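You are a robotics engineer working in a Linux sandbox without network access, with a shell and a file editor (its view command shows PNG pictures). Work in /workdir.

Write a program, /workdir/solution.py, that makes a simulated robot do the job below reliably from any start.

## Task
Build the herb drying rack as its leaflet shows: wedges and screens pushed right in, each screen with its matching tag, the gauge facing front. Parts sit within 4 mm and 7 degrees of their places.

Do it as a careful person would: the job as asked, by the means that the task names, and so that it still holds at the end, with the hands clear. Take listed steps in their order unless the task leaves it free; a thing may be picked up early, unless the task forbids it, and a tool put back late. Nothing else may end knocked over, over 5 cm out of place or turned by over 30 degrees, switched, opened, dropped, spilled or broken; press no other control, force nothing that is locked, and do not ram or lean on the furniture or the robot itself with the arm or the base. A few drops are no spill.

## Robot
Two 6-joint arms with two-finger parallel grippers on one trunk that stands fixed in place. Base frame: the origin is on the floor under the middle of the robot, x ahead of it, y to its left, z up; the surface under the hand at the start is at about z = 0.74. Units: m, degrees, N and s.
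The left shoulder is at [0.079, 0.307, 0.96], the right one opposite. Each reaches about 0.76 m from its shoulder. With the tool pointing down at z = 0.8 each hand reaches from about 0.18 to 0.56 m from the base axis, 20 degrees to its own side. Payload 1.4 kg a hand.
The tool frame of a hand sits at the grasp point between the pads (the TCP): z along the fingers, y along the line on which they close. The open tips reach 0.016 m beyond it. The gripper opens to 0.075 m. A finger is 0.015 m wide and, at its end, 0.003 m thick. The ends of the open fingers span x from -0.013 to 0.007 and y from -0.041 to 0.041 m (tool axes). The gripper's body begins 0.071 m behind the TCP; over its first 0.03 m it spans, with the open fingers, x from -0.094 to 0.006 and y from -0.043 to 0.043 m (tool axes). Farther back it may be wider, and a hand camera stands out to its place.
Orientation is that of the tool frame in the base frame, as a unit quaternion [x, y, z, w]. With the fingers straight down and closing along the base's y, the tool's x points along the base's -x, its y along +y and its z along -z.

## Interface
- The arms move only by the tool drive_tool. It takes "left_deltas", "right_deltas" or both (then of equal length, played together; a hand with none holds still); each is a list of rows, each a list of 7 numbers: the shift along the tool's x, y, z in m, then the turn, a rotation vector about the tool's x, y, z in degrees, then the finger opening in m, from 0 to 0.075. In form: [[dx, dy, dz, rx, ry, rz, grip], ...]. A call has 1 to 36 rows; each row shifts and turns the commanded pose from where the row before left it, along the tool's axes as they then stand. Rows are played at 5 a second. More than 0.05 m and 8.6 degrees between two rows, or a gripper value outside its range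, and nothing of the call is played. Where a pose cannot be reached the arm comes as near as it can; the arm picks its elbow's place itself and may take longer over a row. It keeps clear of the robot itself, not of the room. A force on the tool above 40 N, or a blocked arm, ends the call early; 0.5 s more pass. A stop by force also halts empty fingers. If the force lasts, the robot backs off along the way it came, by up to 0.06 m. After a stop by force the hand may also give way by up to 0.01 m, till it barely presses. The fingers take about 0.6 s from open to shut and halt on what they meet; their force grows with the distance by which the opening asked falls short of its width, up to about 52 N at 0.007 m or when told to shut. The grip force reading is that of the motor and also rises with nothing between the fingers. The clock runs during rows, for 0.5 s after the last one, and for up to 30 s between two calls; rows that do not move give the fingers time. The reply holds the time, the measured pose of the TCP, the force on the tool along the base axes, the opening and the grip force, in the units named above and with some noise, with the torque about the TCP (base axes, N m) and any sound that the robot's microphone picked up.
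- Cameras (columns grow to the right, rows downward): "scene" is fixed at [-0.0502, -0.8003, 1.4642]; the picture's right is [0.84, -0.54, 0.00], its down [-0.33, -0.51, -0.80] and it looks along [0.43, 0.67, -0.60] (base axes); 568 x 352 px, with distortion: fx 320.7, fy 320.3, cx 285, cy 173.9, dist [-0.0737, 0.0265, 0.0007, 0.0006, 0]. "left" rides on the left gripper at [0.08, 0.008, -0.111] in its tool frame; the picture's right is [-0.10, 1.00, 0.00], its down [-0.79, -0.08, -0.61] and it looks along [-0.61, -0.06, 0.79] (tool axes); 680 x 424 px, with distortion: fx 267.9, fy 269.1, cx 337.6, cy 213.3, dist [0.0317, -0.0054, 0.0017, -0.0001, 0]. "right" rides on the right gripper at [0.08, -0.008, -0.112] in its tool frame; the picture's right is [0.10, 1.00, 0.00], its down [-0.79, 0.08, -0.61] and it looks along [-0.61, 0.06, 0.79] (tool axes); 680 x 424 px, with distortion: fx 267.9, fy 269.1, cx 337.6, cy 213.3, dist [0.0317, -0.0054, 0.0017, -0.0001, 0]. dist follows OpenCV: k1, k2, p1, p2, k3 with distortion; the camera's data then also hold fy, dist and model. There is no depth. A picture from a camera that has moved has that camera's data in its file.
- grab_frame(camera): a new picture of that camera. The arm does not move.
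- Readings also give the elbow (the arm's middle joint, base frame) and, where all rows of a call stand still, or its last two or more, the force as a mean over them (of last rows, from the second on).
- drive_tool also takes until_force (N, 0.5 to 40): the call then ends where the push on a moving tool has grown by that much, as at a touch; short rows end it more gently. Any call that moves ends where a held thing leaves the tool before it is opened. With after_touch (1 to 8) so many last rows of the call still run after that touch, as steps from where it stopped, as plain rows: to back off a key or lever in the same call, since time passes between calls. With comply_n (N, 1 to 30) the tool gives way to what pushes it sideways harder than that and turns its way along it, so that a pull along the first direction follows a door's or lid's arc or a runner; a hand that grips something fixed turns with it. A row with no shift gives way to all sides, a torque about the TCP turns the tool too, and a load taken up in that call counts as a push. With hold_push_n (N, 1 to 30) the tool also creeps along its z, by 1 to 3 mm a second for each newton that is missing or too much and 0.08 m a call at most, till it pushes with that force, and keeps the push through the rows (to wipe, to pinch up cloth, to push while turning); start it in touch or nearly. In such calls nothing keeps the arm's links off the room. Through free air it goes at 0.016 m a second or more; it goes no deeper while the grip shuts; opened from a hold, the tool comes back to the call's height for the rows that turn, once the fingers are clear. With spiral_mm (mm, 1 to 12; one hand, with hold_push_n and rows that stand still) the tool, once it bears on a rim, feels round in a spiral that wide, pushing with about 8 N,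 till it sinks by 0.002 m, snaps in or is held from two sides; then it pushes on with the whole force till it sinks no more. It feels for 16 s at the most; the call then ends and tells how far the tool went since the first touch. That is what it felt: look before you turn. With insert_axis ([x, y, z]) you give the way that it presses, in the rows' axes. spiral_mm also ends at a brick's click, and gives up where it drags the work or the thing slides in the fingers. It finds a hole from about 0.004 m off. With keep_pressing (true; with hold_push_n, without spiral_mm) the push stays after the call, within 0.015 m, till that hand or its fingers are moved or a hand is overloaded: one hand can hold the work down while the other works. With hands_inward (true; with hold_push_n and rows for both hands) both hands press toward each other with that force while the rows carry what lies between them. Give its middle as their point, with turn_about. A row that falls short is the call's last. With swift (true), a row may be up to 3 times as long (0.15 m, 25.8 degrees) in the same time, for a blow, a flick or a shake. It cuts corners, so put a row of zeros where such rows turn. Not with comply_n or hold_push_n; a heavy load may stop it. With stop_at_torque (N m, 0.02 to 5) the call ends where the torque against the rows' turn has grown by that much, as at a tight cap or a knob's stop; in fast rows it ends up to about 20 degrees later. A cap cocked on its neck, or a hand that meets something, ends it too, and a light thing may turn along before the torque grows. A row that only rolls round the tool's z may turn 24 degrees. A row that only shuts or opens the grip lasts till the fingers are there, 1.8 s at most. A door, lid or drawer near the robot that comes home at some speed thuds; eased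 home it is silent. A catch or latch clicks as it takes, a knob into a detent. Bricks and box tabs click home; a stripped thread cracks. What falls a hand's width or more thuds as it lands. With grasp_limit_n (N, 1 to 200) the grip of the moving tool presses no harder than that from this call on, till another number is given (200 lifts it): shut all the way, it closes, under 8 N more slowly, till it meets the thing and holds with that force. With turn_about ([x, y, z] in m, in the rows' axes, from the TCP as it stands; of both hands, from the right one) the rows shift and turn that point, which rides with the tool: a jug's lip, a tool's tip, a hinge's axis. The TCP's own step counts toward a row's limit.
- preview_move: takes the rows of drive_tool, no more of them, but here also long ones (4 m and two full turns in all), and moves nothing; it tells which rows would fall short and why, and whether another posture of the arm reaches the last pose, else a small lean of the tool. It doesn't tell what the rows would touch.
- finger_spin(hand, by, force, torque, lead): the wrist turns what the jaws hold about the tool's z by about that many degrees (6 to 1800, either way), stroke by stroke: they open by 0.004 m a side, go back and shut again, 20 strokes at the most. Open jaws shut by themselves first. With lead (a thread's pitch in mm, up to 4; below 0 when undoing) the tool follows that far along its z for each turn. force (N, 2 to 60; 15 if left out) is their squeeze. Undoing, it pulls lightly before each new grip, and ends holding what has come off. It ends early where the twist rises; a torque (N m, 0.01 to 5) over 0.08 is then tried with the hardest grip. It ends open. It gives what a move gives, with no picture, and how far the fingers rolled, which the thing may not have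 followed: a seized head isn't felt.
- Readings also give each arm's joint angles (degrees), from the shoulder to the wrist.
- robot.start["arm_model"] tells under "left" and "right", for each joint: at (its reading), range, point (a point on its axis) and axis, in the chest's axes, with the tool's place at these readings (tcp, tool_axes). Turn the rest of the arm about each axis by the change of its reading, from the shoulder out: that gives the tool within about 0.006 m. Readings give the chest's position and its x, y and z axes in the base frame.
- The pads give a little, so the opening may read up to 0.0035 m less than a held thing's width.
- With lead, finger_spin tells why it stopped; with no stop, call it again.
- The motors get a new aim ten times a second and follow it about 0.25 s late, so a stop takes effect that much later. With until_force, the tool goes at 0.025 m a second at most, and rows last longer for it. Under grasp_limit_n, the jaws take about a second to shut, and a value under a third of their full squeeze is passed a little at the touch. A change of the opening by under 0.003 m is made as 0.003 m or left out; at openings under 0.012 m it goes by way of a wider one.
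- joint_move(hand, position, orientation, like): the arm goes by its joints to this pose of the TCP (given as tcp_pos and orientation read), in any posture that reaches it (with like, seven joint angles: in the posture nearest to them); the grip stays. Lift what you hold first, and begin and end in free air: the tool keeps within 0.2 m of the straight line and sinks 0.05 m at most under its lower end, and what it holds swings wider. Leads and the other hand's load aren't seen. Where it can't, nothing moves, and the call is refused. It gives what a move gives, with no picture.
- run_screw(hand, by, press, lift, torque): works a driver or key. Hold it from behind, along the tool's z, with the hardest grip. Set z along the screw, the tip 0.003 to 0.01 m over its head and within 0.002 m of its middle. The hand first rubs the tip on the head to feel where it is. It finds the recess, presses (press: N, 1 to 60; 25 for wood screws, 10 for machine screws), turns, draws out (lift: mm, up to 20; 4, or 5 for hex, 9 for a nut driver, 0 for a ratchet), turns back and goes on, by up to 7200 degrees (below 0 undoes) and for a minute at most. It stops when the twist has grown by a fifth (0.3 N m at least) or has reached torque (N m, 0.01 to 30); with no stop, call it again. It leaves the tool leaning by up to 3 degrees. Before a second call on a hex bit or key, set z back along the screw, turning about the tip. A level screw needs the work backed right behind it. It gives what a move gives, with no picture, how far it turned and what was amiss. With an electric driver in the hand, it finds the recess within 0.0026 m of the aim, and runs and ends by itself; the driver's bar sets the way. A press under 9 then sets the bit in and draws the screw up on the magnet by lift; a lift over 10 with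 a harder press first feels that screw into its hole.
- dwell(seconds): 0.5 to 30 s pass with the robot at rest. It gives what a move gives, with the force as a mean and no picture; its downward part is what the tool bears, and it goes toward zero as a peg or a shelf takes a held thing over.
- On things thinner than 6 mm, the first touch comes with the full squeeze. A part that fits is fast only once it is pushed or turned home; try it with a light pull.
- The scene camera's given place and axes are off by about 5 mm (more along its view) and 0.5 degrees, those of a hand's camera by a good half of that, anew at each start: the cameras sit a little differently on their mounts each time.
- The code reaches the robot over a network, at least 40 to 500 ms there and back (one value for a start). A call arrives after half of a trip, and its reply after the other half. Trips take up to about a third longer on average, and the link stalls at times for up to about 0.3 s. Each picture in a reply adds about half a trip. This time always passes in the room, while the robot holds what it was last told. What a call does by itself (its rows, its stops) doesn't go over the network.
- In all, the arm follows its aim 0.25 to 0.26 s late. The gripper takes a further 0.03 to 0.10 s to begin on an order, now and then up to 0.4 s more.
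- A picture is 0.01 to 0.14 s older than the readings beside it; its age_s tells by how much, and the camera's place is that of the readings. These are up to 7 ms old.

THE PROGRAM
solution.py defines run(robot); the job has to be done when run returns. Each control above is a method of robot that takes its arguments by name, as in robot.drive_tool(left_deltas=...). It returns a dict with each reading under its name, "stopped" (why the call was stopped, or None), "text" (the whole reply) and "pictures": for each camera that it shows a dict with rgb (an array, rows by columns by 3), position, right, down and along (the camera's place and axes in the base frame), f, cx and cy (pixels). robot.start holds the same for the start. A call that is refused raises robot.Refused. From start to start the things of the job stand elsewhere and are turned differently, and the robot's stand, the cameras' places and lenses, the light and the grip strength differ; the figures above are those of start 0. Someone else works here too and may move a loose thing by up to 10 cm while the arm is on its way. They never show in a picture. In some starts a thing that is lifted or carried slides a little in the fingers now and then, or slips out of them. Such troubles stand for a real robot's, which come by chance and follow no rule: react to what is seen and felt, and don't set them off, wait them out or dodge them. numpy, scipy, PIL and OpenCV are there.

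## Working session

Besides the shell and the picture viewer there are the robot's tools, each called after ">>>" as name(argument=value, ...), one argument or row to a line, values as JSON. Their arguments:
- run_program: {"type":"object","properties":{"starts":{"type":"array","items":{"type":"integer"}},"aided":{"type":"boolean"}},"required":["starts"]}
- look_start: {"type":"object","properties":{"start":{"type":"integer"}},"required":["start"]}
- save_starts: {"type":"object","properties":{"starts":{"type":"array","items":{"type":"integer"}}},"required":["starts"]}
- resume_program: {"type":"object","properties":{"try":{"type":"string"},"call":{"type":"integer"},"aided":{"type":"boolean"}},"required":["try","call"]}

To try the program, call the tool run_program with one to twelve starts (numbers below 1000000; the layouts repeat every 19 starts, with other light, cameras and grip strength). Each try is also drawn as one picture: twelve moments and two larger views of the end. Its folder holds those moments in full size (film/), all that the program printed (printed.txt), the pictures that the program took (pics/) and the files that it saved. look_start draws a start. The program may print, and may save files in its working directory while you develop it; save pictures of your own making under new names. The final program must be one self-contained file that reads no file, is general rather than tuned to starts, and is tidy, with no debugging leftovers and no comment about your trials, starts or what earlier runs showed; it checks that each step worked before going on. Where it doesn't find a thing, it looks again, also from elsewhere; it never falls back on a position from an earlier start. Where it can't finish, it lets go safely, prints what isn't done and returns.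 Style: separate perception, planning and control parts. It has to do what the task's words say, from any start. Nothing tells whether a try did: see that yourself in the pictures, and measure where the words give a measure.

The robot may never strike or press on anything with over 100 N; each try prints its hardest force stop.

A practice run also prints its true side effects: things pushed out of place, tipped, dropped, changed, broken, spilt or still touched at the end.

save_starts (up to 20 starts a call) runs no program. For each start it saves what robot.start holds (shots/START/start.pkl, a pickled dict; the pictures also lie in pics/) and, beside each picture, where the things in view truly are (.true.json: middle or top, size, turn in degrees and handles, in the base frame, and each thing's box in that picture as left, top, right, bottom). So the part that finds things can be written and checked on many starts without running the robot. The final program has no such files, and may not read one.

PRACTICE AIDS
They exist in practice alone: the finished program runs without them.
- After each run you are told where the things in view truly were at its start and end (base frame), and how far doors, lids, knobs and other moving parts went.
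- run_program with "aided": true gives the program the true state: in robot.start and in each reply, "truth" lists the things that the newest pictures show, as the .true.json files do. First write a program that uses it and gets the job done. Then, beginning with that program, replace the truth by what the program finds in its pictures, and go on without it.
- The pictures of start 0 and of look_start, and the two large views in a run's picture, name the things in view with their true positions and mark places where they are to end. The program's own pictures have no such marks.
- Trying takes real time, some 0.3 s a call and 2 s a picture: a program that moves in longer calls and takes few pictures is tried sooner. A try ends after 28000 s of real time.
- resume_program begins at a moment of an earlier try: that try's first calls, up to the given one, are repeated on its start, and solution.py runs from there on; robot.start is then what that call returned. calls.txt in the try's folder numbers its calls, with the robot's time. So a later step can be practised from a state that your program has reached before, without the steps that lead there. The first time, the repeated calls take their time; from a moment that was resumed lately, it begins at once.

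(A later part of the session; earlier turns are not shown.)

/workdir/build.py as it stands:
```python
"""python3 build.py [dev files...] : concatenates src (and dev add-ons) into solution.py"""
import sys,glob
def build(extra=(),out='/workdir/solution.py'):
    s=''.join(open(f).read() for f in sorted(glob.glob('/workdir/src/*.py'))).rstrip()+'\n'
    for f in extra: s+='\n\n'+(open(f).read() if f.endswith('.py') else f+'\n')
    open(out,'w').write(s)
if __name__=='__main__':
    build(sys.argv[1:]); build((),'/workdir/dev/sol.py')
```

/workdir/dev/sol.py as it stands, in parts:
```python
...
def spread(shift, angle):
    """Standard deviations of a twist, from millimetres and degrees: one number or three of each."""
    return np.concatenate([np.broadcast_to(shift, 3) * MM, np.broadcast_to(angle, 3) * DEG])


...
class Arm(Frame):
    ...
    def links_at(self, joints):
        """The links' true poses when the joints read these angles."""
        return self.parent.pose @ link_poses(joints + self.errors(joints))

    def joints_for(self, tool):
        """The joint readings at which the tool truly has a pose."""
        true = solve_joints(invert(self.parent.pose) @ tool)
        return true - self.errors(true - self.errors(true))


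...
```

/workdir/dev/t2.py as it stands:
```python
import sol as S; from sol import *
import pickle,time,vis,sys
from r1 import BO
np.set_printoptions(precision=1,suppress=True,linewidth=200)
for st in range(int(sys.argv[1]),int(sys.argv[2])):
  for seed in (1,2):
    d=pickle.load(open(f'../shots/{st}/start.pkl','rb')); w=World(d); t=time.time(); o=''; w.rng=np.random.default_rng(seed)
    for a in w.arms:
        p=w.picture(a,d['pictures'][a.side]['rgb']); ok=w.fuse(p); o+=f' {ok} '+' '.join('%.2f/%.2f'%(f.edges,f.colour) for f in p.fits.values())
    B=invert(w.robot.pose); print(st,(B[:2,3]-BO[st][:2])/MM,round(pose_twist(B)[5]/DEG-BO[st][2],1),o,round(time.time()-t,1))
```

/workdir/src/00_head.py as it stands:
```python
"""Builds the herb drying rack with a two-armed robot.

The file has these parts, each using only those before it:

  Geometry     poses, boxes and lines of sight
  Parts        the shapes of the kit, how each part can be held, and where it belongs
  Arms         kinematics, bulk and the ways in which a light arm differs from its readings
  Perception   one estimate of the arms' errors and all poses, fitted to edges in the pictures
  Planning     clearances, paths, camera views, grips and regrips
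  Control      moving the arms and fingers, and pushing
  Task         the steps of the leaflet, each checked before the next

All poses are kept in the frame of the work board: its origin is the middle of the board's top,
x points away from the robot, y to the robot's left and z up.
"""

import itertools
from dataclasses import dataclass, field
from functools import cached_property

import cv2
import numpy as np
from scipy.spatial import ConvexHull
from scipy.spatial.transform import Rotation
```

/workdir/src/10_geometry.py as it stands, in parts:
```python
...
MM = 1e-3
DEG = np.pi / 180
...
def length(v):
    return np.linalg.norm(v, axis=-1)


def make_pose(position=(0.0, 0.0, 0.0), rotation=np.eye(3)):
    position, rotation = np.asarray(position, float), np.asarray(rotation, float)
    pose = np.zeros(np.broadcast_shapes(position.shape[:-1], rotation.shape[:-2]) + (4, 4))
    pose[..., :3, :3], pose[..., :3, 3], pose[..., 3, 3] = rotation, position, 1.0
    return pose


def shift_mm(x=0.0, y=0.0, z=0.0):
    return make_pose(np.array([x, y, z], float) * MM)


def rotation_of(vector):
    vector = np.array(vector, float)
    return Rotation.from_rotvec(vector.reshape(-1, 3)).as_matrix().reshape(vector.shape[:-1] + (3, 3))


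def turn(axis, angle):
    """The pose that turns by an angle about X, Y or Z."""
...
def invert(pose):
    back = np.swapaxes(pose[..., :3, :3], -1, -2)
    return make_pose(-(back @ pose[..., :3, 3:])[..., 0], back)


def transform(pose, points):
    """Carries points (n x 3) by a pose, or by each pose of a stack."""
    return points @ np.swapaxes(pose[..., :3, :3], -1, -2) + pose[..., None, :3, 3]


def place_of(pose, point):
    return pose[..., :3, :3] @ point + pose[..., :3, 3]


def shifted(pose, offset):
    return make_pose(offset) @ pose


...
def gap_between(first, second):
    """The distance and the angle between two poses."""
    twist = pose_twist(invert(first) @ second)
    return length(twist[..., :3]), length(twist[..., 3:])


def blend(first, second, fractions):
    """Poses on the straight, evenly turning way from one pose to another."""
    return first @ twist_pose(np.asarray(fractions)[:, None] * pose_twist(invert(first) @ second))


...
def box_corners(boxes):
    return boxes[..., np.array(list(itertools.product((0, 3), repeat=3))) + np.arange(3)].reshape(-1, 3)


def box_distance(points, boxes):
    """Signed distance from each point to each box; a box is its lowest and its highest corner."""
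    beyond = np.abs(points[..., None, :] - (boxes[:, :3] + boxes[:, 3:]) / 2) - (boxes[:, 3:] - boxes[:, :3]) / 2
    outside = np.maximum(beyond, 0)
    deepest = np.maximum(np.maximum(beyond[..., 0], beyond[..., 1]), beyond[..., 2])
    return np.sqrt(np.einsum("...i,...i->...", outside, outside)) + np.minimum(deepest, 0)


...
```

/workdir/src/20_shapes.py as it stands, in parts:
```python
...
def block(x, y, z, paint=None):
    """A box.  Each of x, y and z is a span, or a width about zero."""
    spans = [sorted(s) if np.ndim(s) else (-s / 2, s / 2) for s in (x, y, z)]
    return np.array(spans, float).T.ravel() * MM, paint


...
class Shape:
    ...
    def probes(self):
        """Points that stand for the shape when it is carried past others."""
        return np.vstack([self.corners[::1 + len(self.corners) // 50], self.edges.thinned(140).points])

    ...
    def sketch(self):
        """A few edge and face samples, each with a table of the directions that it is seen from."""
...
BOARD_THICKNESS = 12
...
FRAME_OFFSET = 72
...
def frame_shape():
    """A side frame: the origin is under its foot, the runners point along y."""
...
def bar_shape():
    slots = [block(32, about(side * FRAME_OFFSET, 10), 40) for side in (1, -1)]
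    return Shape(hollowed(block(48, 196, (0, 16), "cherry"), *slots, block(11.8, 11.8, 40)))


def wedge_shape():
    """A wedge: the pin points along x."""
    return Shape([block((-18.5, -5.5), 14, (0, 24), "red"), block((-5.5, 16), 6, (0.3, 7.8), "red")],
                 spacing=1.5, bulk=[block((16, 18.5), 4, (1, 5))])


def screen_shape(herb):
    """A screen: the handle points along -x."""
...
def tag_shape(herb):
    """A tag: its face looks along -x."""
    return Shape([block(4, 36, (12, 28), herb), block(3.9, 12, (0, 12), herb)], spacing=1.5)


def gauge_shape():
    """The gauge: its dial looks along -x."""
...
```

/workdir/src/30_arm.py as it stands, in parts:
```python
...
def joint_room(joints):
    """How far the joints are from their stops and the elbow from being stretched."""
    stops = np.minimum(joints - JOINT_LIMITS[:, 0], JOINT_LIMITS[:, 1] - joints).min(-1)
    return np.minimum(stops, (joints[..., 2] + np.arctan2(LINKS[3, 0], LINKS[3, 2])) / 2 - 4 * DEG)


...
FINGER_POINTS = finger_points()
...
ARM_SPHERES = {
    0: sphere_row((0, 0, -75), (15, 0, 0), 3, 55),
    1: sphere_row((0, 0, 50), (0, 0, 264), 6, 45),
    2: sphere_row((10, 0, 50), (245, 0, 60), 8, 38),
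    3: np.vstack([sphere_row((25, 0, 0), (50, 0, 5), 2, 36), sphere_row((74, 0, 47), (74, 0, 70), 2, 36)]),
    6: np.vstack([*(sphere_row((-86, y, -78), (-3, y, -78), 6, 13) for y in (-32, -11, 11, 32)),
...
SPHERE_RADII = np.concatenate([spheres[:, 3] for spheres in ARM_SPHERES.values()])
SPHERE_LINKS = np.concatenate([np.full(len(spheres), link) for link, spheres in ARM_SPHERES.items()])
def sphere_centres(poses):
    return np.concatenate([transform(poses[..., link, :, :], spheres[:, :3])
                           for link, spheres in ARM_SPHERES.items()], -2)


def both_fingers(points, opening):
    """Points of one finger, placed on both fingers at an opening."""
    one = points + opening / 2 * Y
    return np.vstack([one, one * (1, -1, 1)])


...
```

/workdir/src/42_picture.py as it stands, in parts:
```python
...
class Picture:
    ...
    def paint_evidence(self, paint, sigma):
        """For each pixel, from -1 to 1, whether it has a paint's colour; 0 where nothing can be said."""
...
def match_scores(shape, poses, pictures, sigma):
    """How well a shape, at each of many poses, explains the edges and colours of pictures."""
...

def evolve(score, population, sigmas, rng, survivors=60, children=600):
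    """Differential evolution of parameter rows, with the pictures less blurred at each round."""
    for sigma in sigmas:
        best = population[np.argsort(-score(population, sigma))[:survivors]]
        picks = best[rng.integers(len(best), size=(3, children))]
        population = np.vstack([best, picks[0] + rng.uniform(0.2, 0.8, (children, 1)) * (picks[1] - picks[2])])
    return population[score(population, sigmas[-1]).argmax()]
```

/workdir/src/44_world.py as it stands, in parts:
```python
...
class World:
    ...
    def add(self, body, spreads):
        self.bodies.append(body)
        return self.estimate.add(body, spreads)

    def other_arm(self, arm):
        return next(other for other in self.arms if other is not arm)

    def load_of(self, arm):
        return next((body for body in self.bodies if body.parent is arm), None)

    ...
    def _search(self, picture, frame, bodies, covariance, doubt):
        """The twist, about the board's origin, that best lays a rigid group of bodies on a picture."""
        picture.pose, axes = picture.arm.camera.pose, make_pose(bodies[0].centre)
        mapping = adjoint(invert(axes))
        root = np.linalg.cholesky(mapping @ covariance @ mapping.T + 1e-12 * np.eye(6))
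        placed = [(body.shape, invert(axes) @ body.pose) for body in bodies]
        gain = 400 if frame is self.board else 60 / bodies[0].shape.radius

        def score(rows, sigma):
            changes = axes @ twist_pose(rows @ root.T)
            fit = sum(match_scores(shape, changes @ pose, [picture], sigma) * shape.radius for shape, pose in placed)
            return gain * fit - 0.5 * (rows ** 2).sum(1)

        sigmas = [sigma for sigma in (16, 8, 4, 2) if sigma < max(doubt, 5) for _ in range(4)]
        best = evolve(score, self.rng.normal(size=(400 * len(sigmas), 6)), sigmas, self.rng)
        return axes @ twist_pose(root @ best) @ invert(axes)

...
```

```bash
cd /workdir; python3 - <<'E'
s=open('src/42_picture.py').read()
a=s.index("def evolve(")
s=s[:a]+'''def climb_peaks(score, samples, widths, sigmas, rng, peaks, size=14, children=60):
    """Finds separate peaks of a score, starting from rows of parameters.  Each peak gets a small
    population that evolves while the pictures are blurred less and less; weak peaks drop out.
    widths are the parameters' rough peak widths.  Returns the best rows and their scores."""
    scores = np.concatenate([score(chunk, sigmas[0]) for chunk in np.array_split(samples, 1 + len(samples) // 2000)])
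    seeds = []
    while len(seeds) < peaks and np.isfinite(scores).any():
        seeds.append(samples[scores.argmax()])
        scores[length((samples - seeds[-1]) / widths) < 1.5] = -np.inf
    groups = np.array(seeds)[:, None] + 0.6 * widths * rng.normal(size=(len(seeds), children, len(widths)))
    groups[:, 0] = seeds
    for number, sigma in enumerate(sigmas):
        scores = score(groups.reshape(-1, len(widths)), sigma).reshape(groups.shape[:2])
        kept = np.argsort(-scores.max(1))[:max(3, int(peaks * 0.85 ** number))]
        best = np.take_along_axis(groups[kept], np.argsort(-scores[kept], 1)[:, :size, None], 1)
        picks = best[np.arange(len(best))[:, None], rng.integers(size, size=(3, len(best), children))]
        trials = (picks[0] + best[:, :1]) / 2 + rng.uniform(0.3, 1.1, picks.shape[1:3] + (1,)) * (picks[1] - picks[2])
        groups = np.concatenate([best, trials], 1)
    return best[:, 0], scores[kept].max(1)


'''
open('src/42_picture.py','w').write(s)
s=open('src/44_world.py').read()
s=s.replace('''        best = evolve(score, self.rng.normal(size=(400 * len(sigmas), 6)), sigmas, self.rng)
''','''        samples = self.rng.normal(size=(30 * len(sigmas) ** 2, 6))
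        best = climb_peaks(score, samples, np.full(6, 0.8), sigmas + [2, 2], self.rng, 2 * len(sigmas) - 4)[0][0]
''')
open('src/44_world.py','w').write(s)
E
cat > src/25_parts.py <<'E'
@dataclass
class Grips:
    """Ways to hold a part: the tool's poses in the part's axes, the widths held, and how poor each is."""
    poses: np.ndarray
    widths: np.ndarray
    costs: np.ndarray

    def __len__(self):
        return len(self.poses)

    def __getitem__(self, chosen):
        return Grips(self.poses[chosen], self.widths[chosen], self.costs[chosen])


@dataclass
class Pinch:
    """A pair of faces to hold: their normal and distance, and spots between them, as x, y, z and cost."""
    normal: np.ndarray
    width: float
    spots: list


@dataclass
class Kind:
    """What is common to parts of one sort.  A part goes in along `way`, in its own axes, by `stroke`;
    `tips` are its points that have to find the way in, and `push` is the force that drives it home."""
    name: str
    shape: Shape
    pinches: list
    way: np.ndarray
    stroke: float
    tips: list
    push: float
    symmetries: tuple = (np.eye(4),)
    level: bool = False


def frame_kind():
    spots = [(side * x, 0, z, cost) for side in (1, -1)
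             for x, z, cost in ((42, 168, 0.1), (25, 171, 0.05), (42, 152, 0.1), (42, 114, 0.1))]
    pinches = [Pinch(Y, 8, spots + [(0, 0, 171, 0), (0, 0, 186, 0.1)]), Pinch(X, 30, [(0, 0, 196, 0.5)])]
    pinches += [Pinch(X, 16, [(side * 42, 0, z, 0.4) for side in (1, -1) for z in (80, 118)])]
    return Kind("side frame", frame_shape(), pinches, -Z, 24 * MM, [(-35, 0, -18), (35, 0, -18)], 20)


def bar_kind():
    pinches = [Pinch(X, 48, [(0, y, 8, abs(y) / 300) for y in (-45, -22, 0, 22, 45)]),
               Pinch(Z, 16, [(x, y, 8, 0.2 + abs(y) / 300) for x in (-15, 15) for y in (-40, 0, 40)])]
    flips = tuple(shift_mm(z=8) @ turn(axis, np.pi) @ shift_mm(z=-8) for axis in (X, Y, Z))
    return Kind("top bar", bar_shape(), pinches, -Z, 41 * MM, [(0, -FRAME_OFFSET, 0), (0, FRAME_OFFSET, 0)], 20,
                symmetries=(np.eye(4), *flips))


def wedge_kind():
    pinches = [Pinch(X, 13, [(-12, 0, 18, 0), (-12, 0, 15, 0)]), Pinch(Y, 14, [(-12, 0, 16, 0), (-12, 0, 10, 0)]),
               Pinch(Z, 24, [(-12, 0, 12, 0.1)])]
    return Kind("wedge", wedge_shape(), pinches, X, 29 * MM, [(17, 0, 4), (-5, 0, 4)], 20)


def screen_kind(herb):
    pinches = [Pinch(Y, 14.6, [(x, 0, z, cost) for x, cost in ((-51, 0), (-56, 0.03), (-61, 0.12)) for z in (8, 10)])]
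    return Kind(herb + " screen", screen_shape(herb), pinches, X, 108 * MM, [(67, -66, 0), (67, 66, 0)], 15, level=True)


def tag_kind(herb):
    pinches = [Pinch(Y, 36, [(0, 0, 20, 0), (0, 0, 23, 0.05)]),
               Pinch(X, 4, [(0, y, 21, abs(y) / 200) for y in (-11, 0, 11)])]
    return Kind(herb + " tag", tag_shape(herb), pinches, -Z, 17 * MM, [(0, -6, 0), (0, 6, 0)], 12)


def gauge_kind():
    pinches = [Pinch(Y, 44, [(0, 0, 40, 0)]), Pinch(X, 14, [(0, 0, 40, 0), (0, 0, 52, 0.05), (0, 12, 44, 0.1), (0, -12, 44, 0.1)])]
    return Kind("gauge", gauge_shape(), pinches, -Z, 19 * MM, [(0, -5, 0), (0, 5, 0)], 15)


E
cat > src/46_find.py <<'E'
# ==================================================================================================
# Perception: finding parts that lie about
# ==================================================================================================

TABLE_LEVEL = -BOARD_THICKNESS * MM
WORK_AREA = np.array([[-260, -600], [260, 520]]) * MM
LYING_FLAT = spread((2, 2, 0.15), (0.2, 0.2, 3))
LYING_ASKEW = spread(2, 4)


class Ground:
    """The heights of all that a loose part could lie on."""
    CELL = 2 * MM

    def __init__(self, world, part):
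        self.origin = WORK_AREA[0] - 0.15
        self.heights = np.full(((WORK_AREA[1] + 0.15 - self.origin) / self.CELL).astype(int), TABLE_LEVEL, np.float32)
        solids = [transform(body.pose, box_corners(box)) for body in world.bodies for box in body.shape.boxes
                  if body.known and body is not part and not isinstance(body.parent, Arm)]
        for corners in sorted(solids, key=lambda corners: corners[:, 2].max()):
            if corners[:, 2].min() < 30 * MM:
                outline = np.rint((corners[:, :2] - self.origin) / self.CELL).astype(np.int32)[:, ::-1]
                cv2.fillConvexPoly(self.heights, cv2.convexHull(outline), float(corners[:, 2].max()))

    def under(self, points):
        cells = np.clip(np.rint((points[..., :2] - self.origin) / self.CELL).astype(int), 0, np.array(self.heights.shape) - 1)
        return self.heights[cells[..., 0], cells[..., 1]]

    def dropped(self, shape, poses):
        """The poses, raised or lowered till the shape touches."""
        points = transform(poses, shape.probes)
        return shifted(poses, (self.under(points) - points[..., 2]).max(-1)[..., None] * Z)


def colour_map(shape, pictures, ground):
    """Places on the ground, with how much the pictures show a shape's paints there."""
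    grid = np.stack(np.meshgrid(*(np.arange(low, high, 5 * MM) for low, high in WORK_AREA.T)), -1).reshape(-1, 2)
    faces = shape.sketch[1][0]
    totals, counts = np.zeros(len(grid)), np.zeros(len(grid))
    for picture, height in itertools.product(pictures, (0.6, 1.0)):
        levels = [pose[2, :3] @ shape.mass_centre + pose[2, 3] for pose, _ in shape.rests]
        points = np.column_stack([grid, ground.under(grid) + min(levels) + (height - 0.6) * max(levels)])
        cells = picture.lens.cells(transform(invert(picture.pose), points))
        totals += np.max([picture.paint_evidence(paint, 2)[cells] for paint in np.unique(faces.labels)], 0)
        counts += picture.free[cells]
    return grid, totals / (counts + 1)


def lying_places(world, part, pictures, near=None, reach=0.15):
    """Poses in which a part might lie, best first, each with its score and the spread to give it.
    The search covers the whole work area, or the reach around a point."""
    shape, ground, rng = part.shape, Ground(world, part), world.rng
    rests = np.array([pose for pose, _ in shape.rests])
    grid, colours = colour_map(shape, pictures, ground)
    odds = np.exp((5 if shape.radius < 0.05 else 2) * colours) * np.where(ground.under(grid) > 1 * MM, 0.05, 1)
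    if near is not None:
        odds *= length(grid - near[:2]) < reach
    count = 4000 if near is not None and reach < 0.05 else 14000
    steadiness = np.array([steady for _, steady in shape.rests]) + 8 * DEG + 60 * DEG * (rests[:, 2, 2] > 0.99)
    samples = np.column_stack([grid[rng.choice(len(grid), count, p=odds / odds.sum())] + rng.normal(0, 3 * MM, (count, 2)),
                               rng.normal(0, 14 * DEG, (count, 2)) * (rng.random((count, 1)) < 0.25),
                               rng.uniform(-np.pi, np.pi, count),
                               rng.choice(len(rests), count, p=steadiness / steadiness.sum())])

    def poses_of(rows, lean=1):
        upright = turn(Z, rows[:, 4]) @ rests[np.rint(rows[:, 5]).astype(int)]
        places = make_pose(np.pad(rows[:, :2], ((0, 0), (0, 1))), rotation_of(lean * np.pad(rows[:, 2:4], ((0, 0), (0, 1)))))
        return ground.dropped(shape, places @ upright)

    def score(rows, sigma):
        poses = poses_of(rows)
        height, flat_height = (place_of(p, shape.mass_centre)[:, 2] for p in (poses, poses_of(rows, 0)))
        perched = transform(poses, shape.corners)[..., 2].min(1) > 2 * MM
        views = sum(picture.free[picture.lens.cells(transform(invert(picture.pose), place_of(poses, shape.centre)))]
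                    for picture in pictures)
        return (match_scores(shape, poses, pictures, sigma) / (np.maximum(views, 1) + 0.7)
                - 0.15 * perched - 0.02 * np.maximum(height - flat_height, 0) / MM - 0.05 * length(rows[:, 2:4]))

    large = shape.radius > 0.05
    widths = np.array([15 * MM, 15 * MM, 2 * DEG, 2 * DEG, 12 * DEG, 1e-6] if large else
                      [7 * MM, 7 * MM, 6 * DEG, 6 * DEG, 25 * DEG, 1e-6])
    sigmas = [8, 8, 8, 4, 4, 4, 2, 2, 2, 2] if large else [4, 4, 2, 2, 2, 2, 1, 1, 1, 1]
    rows, scores = climb_peaks(score, samples, widths, sigmas, rng, 24)
    result = []
    for pose, flat, value in zip(poses_of(rows), poses_of(rows, 0), scores):
        around = transform(flat, 1.1 * (shape.probes - shape.centre) + shape.centre)
        level = np.ptp(ground.under(around)) < 1 * MM and gap_between(pose, flat)[1] < 10 * DEG
        result.append((flat, value, LYING_FLAT) if level else (pose, value, LYING_ASKEW))
    return result


E
cat > src/50_space.py <<'E'
# ==================================================================================================
# Planning: clearances and paths
# ==================================================================================================

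AMPLE = 40 * MM             # clearances are not told apart beyond this
TRAVEL_CLEARANCE = 15 * MM
TRAVEL_ROOM = 2 * DEG
SELF_CLEARANCE = 15 * MM
STEEPEST_TRAY = 20 * DEG

# The surroundings, with a margin for how they vary: in the board's frame the table, the wall on the
# left and the other things on the right, then the leaning leaflet; in the robot's frame its stand.
TABLE = np.array([block((-260, 900), 3000, (-200, -BOARD_THICKNESS))[0], block(3000, (570, 900), 3000)[0],
                  block((-200, 300), (-900, -590), (-50, 22))[0]])
LEAFLET = shift_mm(200, -45, -BOARD_THICKNESS) @ turn(Y, 33 * DEG), np.array([block((0, 200), 600, (0, 340))[0]])
STAND = np.array([block((-100, 175), 860, (775, 848))[0], block((-200, 40), 140, (0, 2000))[0]])

FINGER_SLACK = np.clip(-FINGER_POINTS[:, 2] * 0.03, 0, None)
MOVING_SPHERES = SPHERE_LINKS >= 2
ROOT_SPHERES = np.flatnonzero(SPHERE_LINKS <= 1)
HAND_SPHERES = np.flatnonzero(SPHERE_LINKS == 6)


def hand_spheres(opening):
    """Centres and radii, in the tool's axes, that cover a hand."""
    spheres = ARM_SPHERES[6]
    return (np.vstack([both_fingers(FINGER_POINTS, opening), spheres[:, :3]]),
            np.concatenate([FINGER_SLACK, FINGER_SLACK, spheres[:, 3]]))


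def coarse_spheres(arm, joints, opening, load=None):
    """A few spheres that cover an arm, its fingers and what they hold, for each row of joints."""
    links = arm.links_at(joints)
    fingers = both_fingers(np.array([[0, 2, 6], [-8, 5, -14], [-5, 10, -40], [-35, 10, -40], [-70, 12, -58]]) * MM, opening)
    radii = np.tile(np.array([13, 20, 22, 24, 28]) * MM, 2)
    if load is not None:
        fingers = np.vstack([fingers, transform(load.value, load.shape.probes[::4])])
        radii = np.pad(radii, (0, len(fingers) - len(radii)), constant_values=3 * MM)
    centres = np.concatenate([sphere_centres(links), transform(links[..., 6, :, :], fingers)], -2)
    return centres, np.broadcast_to(np.concatenate([SPHERE_RADII, radii]), centres.shape[:-1])


class Solids:
    """Boxes at their poses, and the clearance of groups of spheres from them."""

    def __init__(self, placed):
        self.items = []
        for pose, boxes in placed:
            corners = transform(pose, box_corners(boxes))
            self.items.append((invert(pose), boxes, corners.min(0), corners.max(0)))

    def clearance(self, centres, radii):
        """centres is groups x spheres x 3; the result has one number for each group."""
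        result = np.full(len(centres), AMPLE)
        lows, highs = centres - radii[:, None], centres + radii[:, None]
        group_lows, group_highs = lows.min(1), highs.max(1)
        for back, boxes, low, high in self.items:
            groups = np.flatnonzero(((group_lows < high + result[:, None]) & (group_highs > low - result[:, None])).all(1))
            reach = result[groups, None]
            near = lows[groups, :, 2] < high[2] + reach
            for axis in (0, 1):
                near &= (lows[groups, :, axis] < high[axis] + reach) & (highs[groups, :, axis] > low[axis] - reach)
            rows, spheres = np.nonzero(near)
            distances = box_distance(transform(back, centres[groups[rows], spheres]), boxes).min(1) - radii[spheres]
            np.minimum.at(result, groups[rows], distances)
        return result


def sphere_gaps(centres, radii, others, other_radii):
    """The least gap between each group of spheres and other spheres, which may be fixed."""
    squares = ((centres ** 2).sum(-1)[..., None] + (others ** 2).sum(-1)[..., None, :]
               - 2 * centres @ np.swapaxes(others, -1, -2))
    return (np.sqrt(np.maximum(squares, 0)) - radii[..., None] - other_radii).min((-1, -2))


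class Space:
    """The room that an arm has.  `moved` maps bodies to other poses than their own, or to None to
    leave them out; `other_joints` are postures of the other arm to keep clear of, if not its own."""

    def __init__(self, world, arm, moved=None, other_joints=None):
        self.arm, self.robot = arm, world.robot.pose
        poses = {body: body.pose for body in world.bodies if body.known and not isinstance(body.parent, Arm)}
        poses.update(moved or {})
        placed = [(pose, body.shape.boxes) for body, pose in poses.items() if pose is not None]
        self.solids = Solids([(np.eye(4), TABLE), *placed, LEAFLET, (self.robot, STAND)])
        other = world.other_arm(arm)
        other_joints = other.joints[None] if other_joints is None else np.reshape(other_joints, (-1, 6))
        centres, radii = coarse_spheres(other, other_joints, other.opening, world.load_of(other))
        self.others = centres.reshape(-1, 3), radii.ravel()

    def clearance(self, joints, opening, load=None):
        """For each row of joints, the least gap of the arm, and of a load given as points in the
        tool's axes, to anything else."""
        links = self.arm.links_at(joints)
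        points, radii = hand_spheres(opening)
        if load is not None:
            points, radii = np.vstack([points, load]), np.pad(radii, (0, len(load)))
        arm_centres = sphere_centres(links)
        between = MOVING_SPHERES & (SPHERE_LINKS < 6)
        centres = np.concatenate([transform(links[:, 6], points), arm_centres[:, between]], 1)
        radii = np.concatenate([radii, SPHERE_RADII[between]])
        gaps = [self.solids.clearance(centres, radii)]
        bulk = np.flatnonzero((radii > 5 * MM) | (np.arange(len(radii)) % 9 == 0))
        gaps.append(sphere_gaps(centres[:, bulk], radii[bulk], arm_centres[:, ROOT_SPHERES], SPHERE_RADII[ROOT_SPHERES])
                    if False else sphere_gaps(arm_centres[:, HAND_SPHERES], SPHERE_RADII[HAND_SPHERES],
                                              arm_centres[:, ROOT_SPHERES], SPHERE_RADII[ROOT_SPHERES]))
        if len(self.others[0]):
            gaps.append(sphere_gaps(centres[:, bulk], radii[bulk], *self.others) - SELF_CLEARANCE)
            gaps.append(sphere_gaps(arm_centres, SPHERE_RADII, *self.others) - SELF_CLEARANCE)
        return np.min(gaps, 0)


def shortest_checked_path(weights, start, goal, checked_weight, most_checks):
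    """The cheapest way through a graph whose weights are only hopeful until they have been checked."""
    weights, checked = weights.copy(), set()
    while len(checked) < most_checks:
        costs, previous = dijkstra(weights, indices=start, return_predecessors=True)
        if not np.isfinite(costs[goal]):
            break
        path = [goal]
        while path[-1] != start:
            path.append(previous[path[-1]])
        path.reverse()
        unchecked = [edge for edge in zip(path, path[1:]) if edge not in checked]
        if not unchecked:
            return path
        for edge in unchecked:
            checked.add(edge)
            weights[edge] = checked_weight(*edge)
            if np.isinf(weights[edge]):
                break
    return None


JOINT_LEVERS = np.array([0.5, 0.5, 0.45, 0.28, 0.2, 0.12])


def joint_line(start, end, spacing):
    count = 1 + int(length((end - start) * JOINT_LEVERS) / spacing)
    return np.linspace(start, end, count + 1)


def plan_path(world, arm, goal, opening, space=None):
    """Closely spaced joint rows from where an arm is to a goal, with the clearance at each, or None."""
    space, start, part, rng = space or Space(world, arm), arm.joints, world.load_of(arm), world.rng
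    load = None if part is None else transform(part.value, part.shape.probes)
    ends = np.array([start, goal])
    end_gaps, end_rooms = space.clearance(ends, opening, load), joint_room(ends)

    def allowed(joints):
        away = length((joints[:, None] - ends) * JOINT_LEVERS)
        needed = np.minimum((end_gaps - 0.7 * MM - 0.1 * np.minimum(away, 0.01) + 0.15 * np.maximum(away - 0.02, 0)).min(1),
                            TRAVEL_CLEARANCE)
        good = joint_room(joints) >= min(TRAVEL_ROOM, end_rooms.min() - 0.01 * DEG)
        if part is not None and part.kind.level:
            uprights = (arm.links_at(np.vstack([joints, ends]))[:, 6] @ part.value)[:, 2, 2]
            good &= uprights[:-2] >= min(np.cos(STEEPEST_TRAY), uprights[-2:].min() - 0.02)
        if good.any():
            good[good] = space.clearance(joints[good], opening, load) >= needed[good]
        return good

    def weight(i, j):
        line = joint_line(nodes[i], nodes[j], 6 * MM)
        return weights[i, j] if allowed(line[2::6]).all() and allowed(line).all() else np.inf

    tools = arm.links_at(ends)[:, 6]
    for count in (0, 60, 200, 500):
        fractions = np.clip(rng.uniform(-0.4, 1.4, count), 0, 1)
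        scale = rng.choice([0.03, 0.07, 0.15], (count, 1))
        vias = shifted(blend(*tools, fractions), scale * (rng.normal(0, 0.6, (count, 3)) + (-0.3, 0, 0.7)))
        vias[:, :3, :3] = turn(Z, rng.normal(0, 2 * scale[:, 0]))[:, :3, :3] @ vias[:, :3, :3]
        loose = start + fractions[:, None] * (goal - start) + 0.6 * scale * rng.normal(size=(count, 6)) / JOINT_LEVERS
        vias = np.vstack([arm.joints_for(vias), loose[::2]])
        nodes = np.vstack([ends, vias[allowed(vias)]])
        weights = length((nodes[:, None] - nodes) * JOINT_LEVERS) ** 1.15 + 0.02
        path = shortest_checked_path(weights, 0, 1, weight, 1 + count)
        if count == 0 and path is None and np.isfinite(weight(0, 1)):
            path = [0, 1]
        if path is not None:
            rows = np.vstack([start, *(joint_line(nodes[i], nodes[j], 3 * MM)[1:] for i, j in zip(path, path[1:]))])
            return rows, space.clearance(rows, opening, load)
    return None


E
python3 - <<'E'
s=open('/workdir/src/50_space.py').read()
s=s.replace('''        gaps.append(sphere_gaps(centres[:, bulk], radii[bulk], arm_centres[:, ROOT_SPHERES], SPHERE_RADII[ROOT_SPHERES])
                    if False else sphere_gaps(arm_centres[:, HAND_SPHERES], SPHERE_RADII[HAND_SPHERES],
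                                              arm_centres[:, ROOT_SPHERES], SPHERE_RADII[ROOT_SPHERES]))
''','''        gaps.append(sphere_gaps(arm_centres[:, HAND_SPHERES], SPHERE_RADII[HAND_SPHERES],
                                arm_centres[:, ROOT_SPHERES], SPHERE_RADII[ROOT_SPHERES]))
''')
s=s.replace('''        if count == 0 and path is None and np.isfinite(weight(0, 1)):
            path = [0, 1]
''','').replace("weight, 1 + count)","weight, 2 + count)")
open('/workdir/src/50_space.py','w').write(s)
s=open('/workdir/src/00_head.py').read()
s=s.replace("from scipy.spatial import ConvexHull","from scipy.sparse.csgraph import dijkstra\nfrom scipy.spatial import ConvexHull")
open('/workdir/src/00_head.py','w').write(s)
E
python3 build.py; cd dev; export OMP_NUM_THREADS=1 OPENBLAS_NUM_THREADS=1; python3 t2.py 0 10 > ../v/o1 2>&1 & python3 t2.py 10 19 > ../v/o2 2>&1; wait; cat ../v/o1 ../v/o2 | awk 'NR%2==1{p=$0;a=$2$3} NR%2==0{ if($0~/False/||p~/False/||$1==5||$1==8||$1==16||$1==6) print p"\n"$0; else print $1,$2,$3,$4,$NF}'
```

```text
0 [ 0.8 -1.4] 6.2
1 [-6.9 -0.5] -0.4 5.3
2 [-3. -1.7] -1.1 7.0
3 [-6.2 5.7] 1.7 6.3
4 [-0.9 0.7] 0.8 6.5
5 [-4.1 -4.4] -1.3  True 0.90/0.27 0.92/0.61 True 0.83/0.05 0.67/-0.03 6.3
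5 [-2.5 -5.5] -0.9  True 0.86/0.26 0.87/0.61 False 0.45/0.10 -0.12/-0.21 9.9
6 [ 5.  -5.8] -2.2  True 0.83/0.18 0.94/0.57 True 0.69/0.18 0.96/0.62 6.9
6 [-1.9 -9.9] -3.4  True 0.83/0.18 0.94/0.57 True 0.57/0.13 0.88/0.65 6.7
7 [-7.9 0.6] 1.6 6.7
8 [-7.9  1. ] -0.8  True 0.88/0.47 0.93/0.61 True 0.81/0.11 0.91/0.34 8.4
8 [-7.9  1. ] -0.8  True 0.88/0.47 0.93/0.61 True 0.81/0.11 0.91/0.34 6.1
9 [-7.9 -2.3] -0.9 6.2
10 [-0.9 -4.7] -1.5 6.4
11 [12.2 6.7] 2.5 6.4
12 [-0.5 5. ] 5.2
13 [-3.6 -1.3] -0.0 6.7
14 [-8.5 6.4] 2.6 6.9
15 [-5.1 1.7] -1.4 6.2
16 [-6.7  2. ] -0.9  True 0.89/0.20 0.89/0.67 True 1.13/0.27 0.88/0.56 7.1
16 [-6.5  2.1] -1.0  True 0.91/0.20 0.88/0.67 True 1.13/0.27 0.88/0.57 7.2
17 [ 1.3 -2.4] 6.1
18 [-11.8 2.7] -0.8 6.8
```

```bash
cd /workdir && ls -la . src dev runs && wc -l src/*.py
```

```text
.:
total 128
drwxr-xr-x  9 agent agent  4096 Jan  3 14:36 .
drwxr-xr-x 22 root  root   4096 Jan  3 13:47 ..
-rw-r--r--  1 agent agent   437 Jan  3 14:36 build.py
drwxr-xr-x  2 agent agent  4096 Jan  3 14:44 dev
drwxr-xr-x  2 agent agent  4096 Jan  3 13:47 pics
drwxr-xr-x  9 agent agent  4096 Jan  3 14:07 runs
drwxr-xr-x 21 agent agent  4096 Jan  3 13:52 shots
-rw-r--r--  1 agent agent 73061 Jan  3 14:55 solution.py
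drwxr-xr-x  2 agent agent  4096 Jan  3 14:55 src
drwxr-xr-x  3 agent agent  4096 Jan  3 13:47 start0
-rw-r--r--  1 agent agent  1421 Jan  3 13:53 tab.py
-rw-r--r--  1 agent agent  5546 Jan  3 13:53 tab.txt
drwxr-xr-x  2 agent agent  4096 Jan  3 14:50 v

dev:
total 196
drwxr-xr-x 2 agent agent  4096 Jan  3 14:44 .
drwxr-xr-x 9 agent agent  4096 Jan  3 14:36 ..
-rw-r--r-- 1 agent agent  2447 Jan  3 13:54 explib.py
-rw-r--r-- 1 agent agent  1594 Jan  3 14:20 h1.py
-rw-r--r-- 1 agent agent  2303 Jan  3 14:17 k1.py
-rw-r--r-- 1 agent agent  2514 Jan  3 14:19 k2.py
-rw-r--r-- 1 agent agent  1227 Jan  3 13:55 kin.py
-rw-r--r-- 1 agent agent  2056 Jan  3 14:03 kin2.py
-rw-r--r-- 1 agent agent  5730 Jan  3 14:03 lib0.py
-rw-r--r-- 1 agent agent   684 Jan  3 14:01 m1.py
-rw-r--r-- 1 agent agent   744 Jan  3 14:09 m2.py
-rw-r--r-- 1 agent agent  1350 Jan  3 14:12 m3.py
-rw-r--r-- 1 agent agent   503 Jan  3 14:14 m4.py
-rw-r--r-- 1 agent agent   903 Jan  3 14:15 m5.py
-rw-r--r-- 1 agent agent 10243 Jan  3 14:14 meas.py
-rw-r--r-- 1 agent agent  3448 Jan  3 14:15 mmodel.py
-rw-r--r-- 1 agent agent  2418 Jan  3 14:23 r1.py
-rw-r--r-- 1 agent agent  1974 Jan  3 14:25 s1.py
-rw-r--r-- 1 agent agent   826 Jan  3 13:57 show.py
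-rw-r--r-- 1 agent agent 73061 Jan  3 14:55 sol.py
-rw-r--r-- 1 agent agent  1952 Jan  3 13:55 survey1.py
-rw-r--r-- 1 agent agent  3701 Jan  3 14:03 survey2.py
-rw-r--r-- 1 agent agent   782 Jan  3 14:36 t1.py
-rw-r--r-- 1 agent agent   633 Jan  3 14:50 t2.py
-rw-r--r-- 1 agent agent  2126 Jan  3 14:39 t3.py
-rw-r--r-- 1 agent agent  1611 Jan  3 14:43 t4.py
-rw-r--r-- 1 agent agent  1558 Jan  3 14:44 t5.py
-rw-r--r-- 1 agent agent   759 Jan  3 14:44 t6.py
-rw-r--r-- 1 agent agent  1167 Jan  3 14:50 vis.py

runs:
total 36
drwxr-xr-x 9 agent agent 4096 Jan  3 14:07 .
drwxr-xr-x 9 agent agent 4096 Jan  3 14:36 ..
drwxr-xr-x 4 agent agent 4096 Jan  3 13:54 002_start0
drwxr-xr-x 4 agent agent 4096 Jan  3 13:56 003_start0
drwxr-xr-x 4 agent agent 4096 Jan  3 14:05 004_start0
drwxr-xr-x 4 agent agent 4096 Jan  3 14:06 005_start0
drwxr-xr-x 4 agent agent 4096 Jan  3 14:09 006_start12
drwxr-xr-x 4 agent agent 4096 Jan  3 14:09 006_start2
drwxr-xr-x 4 agent agent 4096 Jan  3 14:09 006_start6

src:
total 96
drwxr-xr-x 2 agent agent  4096 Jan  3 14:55 .
drwxr-xr-x 9 agent agent  4096 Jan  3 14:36 ..
-rw-r--r-- 1 agent agent  1045 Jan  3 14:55 00_head.py
-rw-r--r-- 1 agent agent  5285 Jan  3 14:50 10_geometry.py
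-rw-r--r-- 1 agent agent 12187 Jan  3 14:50 20_shapes.py
-rw-r--r-- 1 agent agent  2958 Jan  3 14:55 25_parts.py
-rw-r--r-- 1 agent agent  7437 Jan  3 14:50 30_arm.py
-rw-r--r-- 1 agent agent  5831 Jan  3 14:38 40_estimate.py
-rw-r--r-- 1 agent agent 11289 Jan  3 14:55 42_picture.py
-rw-r--r-- 1 agent agent 12125 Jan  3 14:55 44_world.py
-rw-r--r-- 1 agent agent  5373 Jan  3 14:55 46_find.py
-rw-r--r-- 1 agent agent  9533 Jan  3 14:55 50_space.py
   27 src/00_head.py
  142 src/10_geometry.py
  258 src/20_shapes.py
   75 src/25_parts.py
  151 src/30_arm.py
  150 src/40_estimate.py
  205 src/42_picture.py
  224 src/44_world.py
   91 src/46_find.py
  181 src/50_space.py
 1504 total
```

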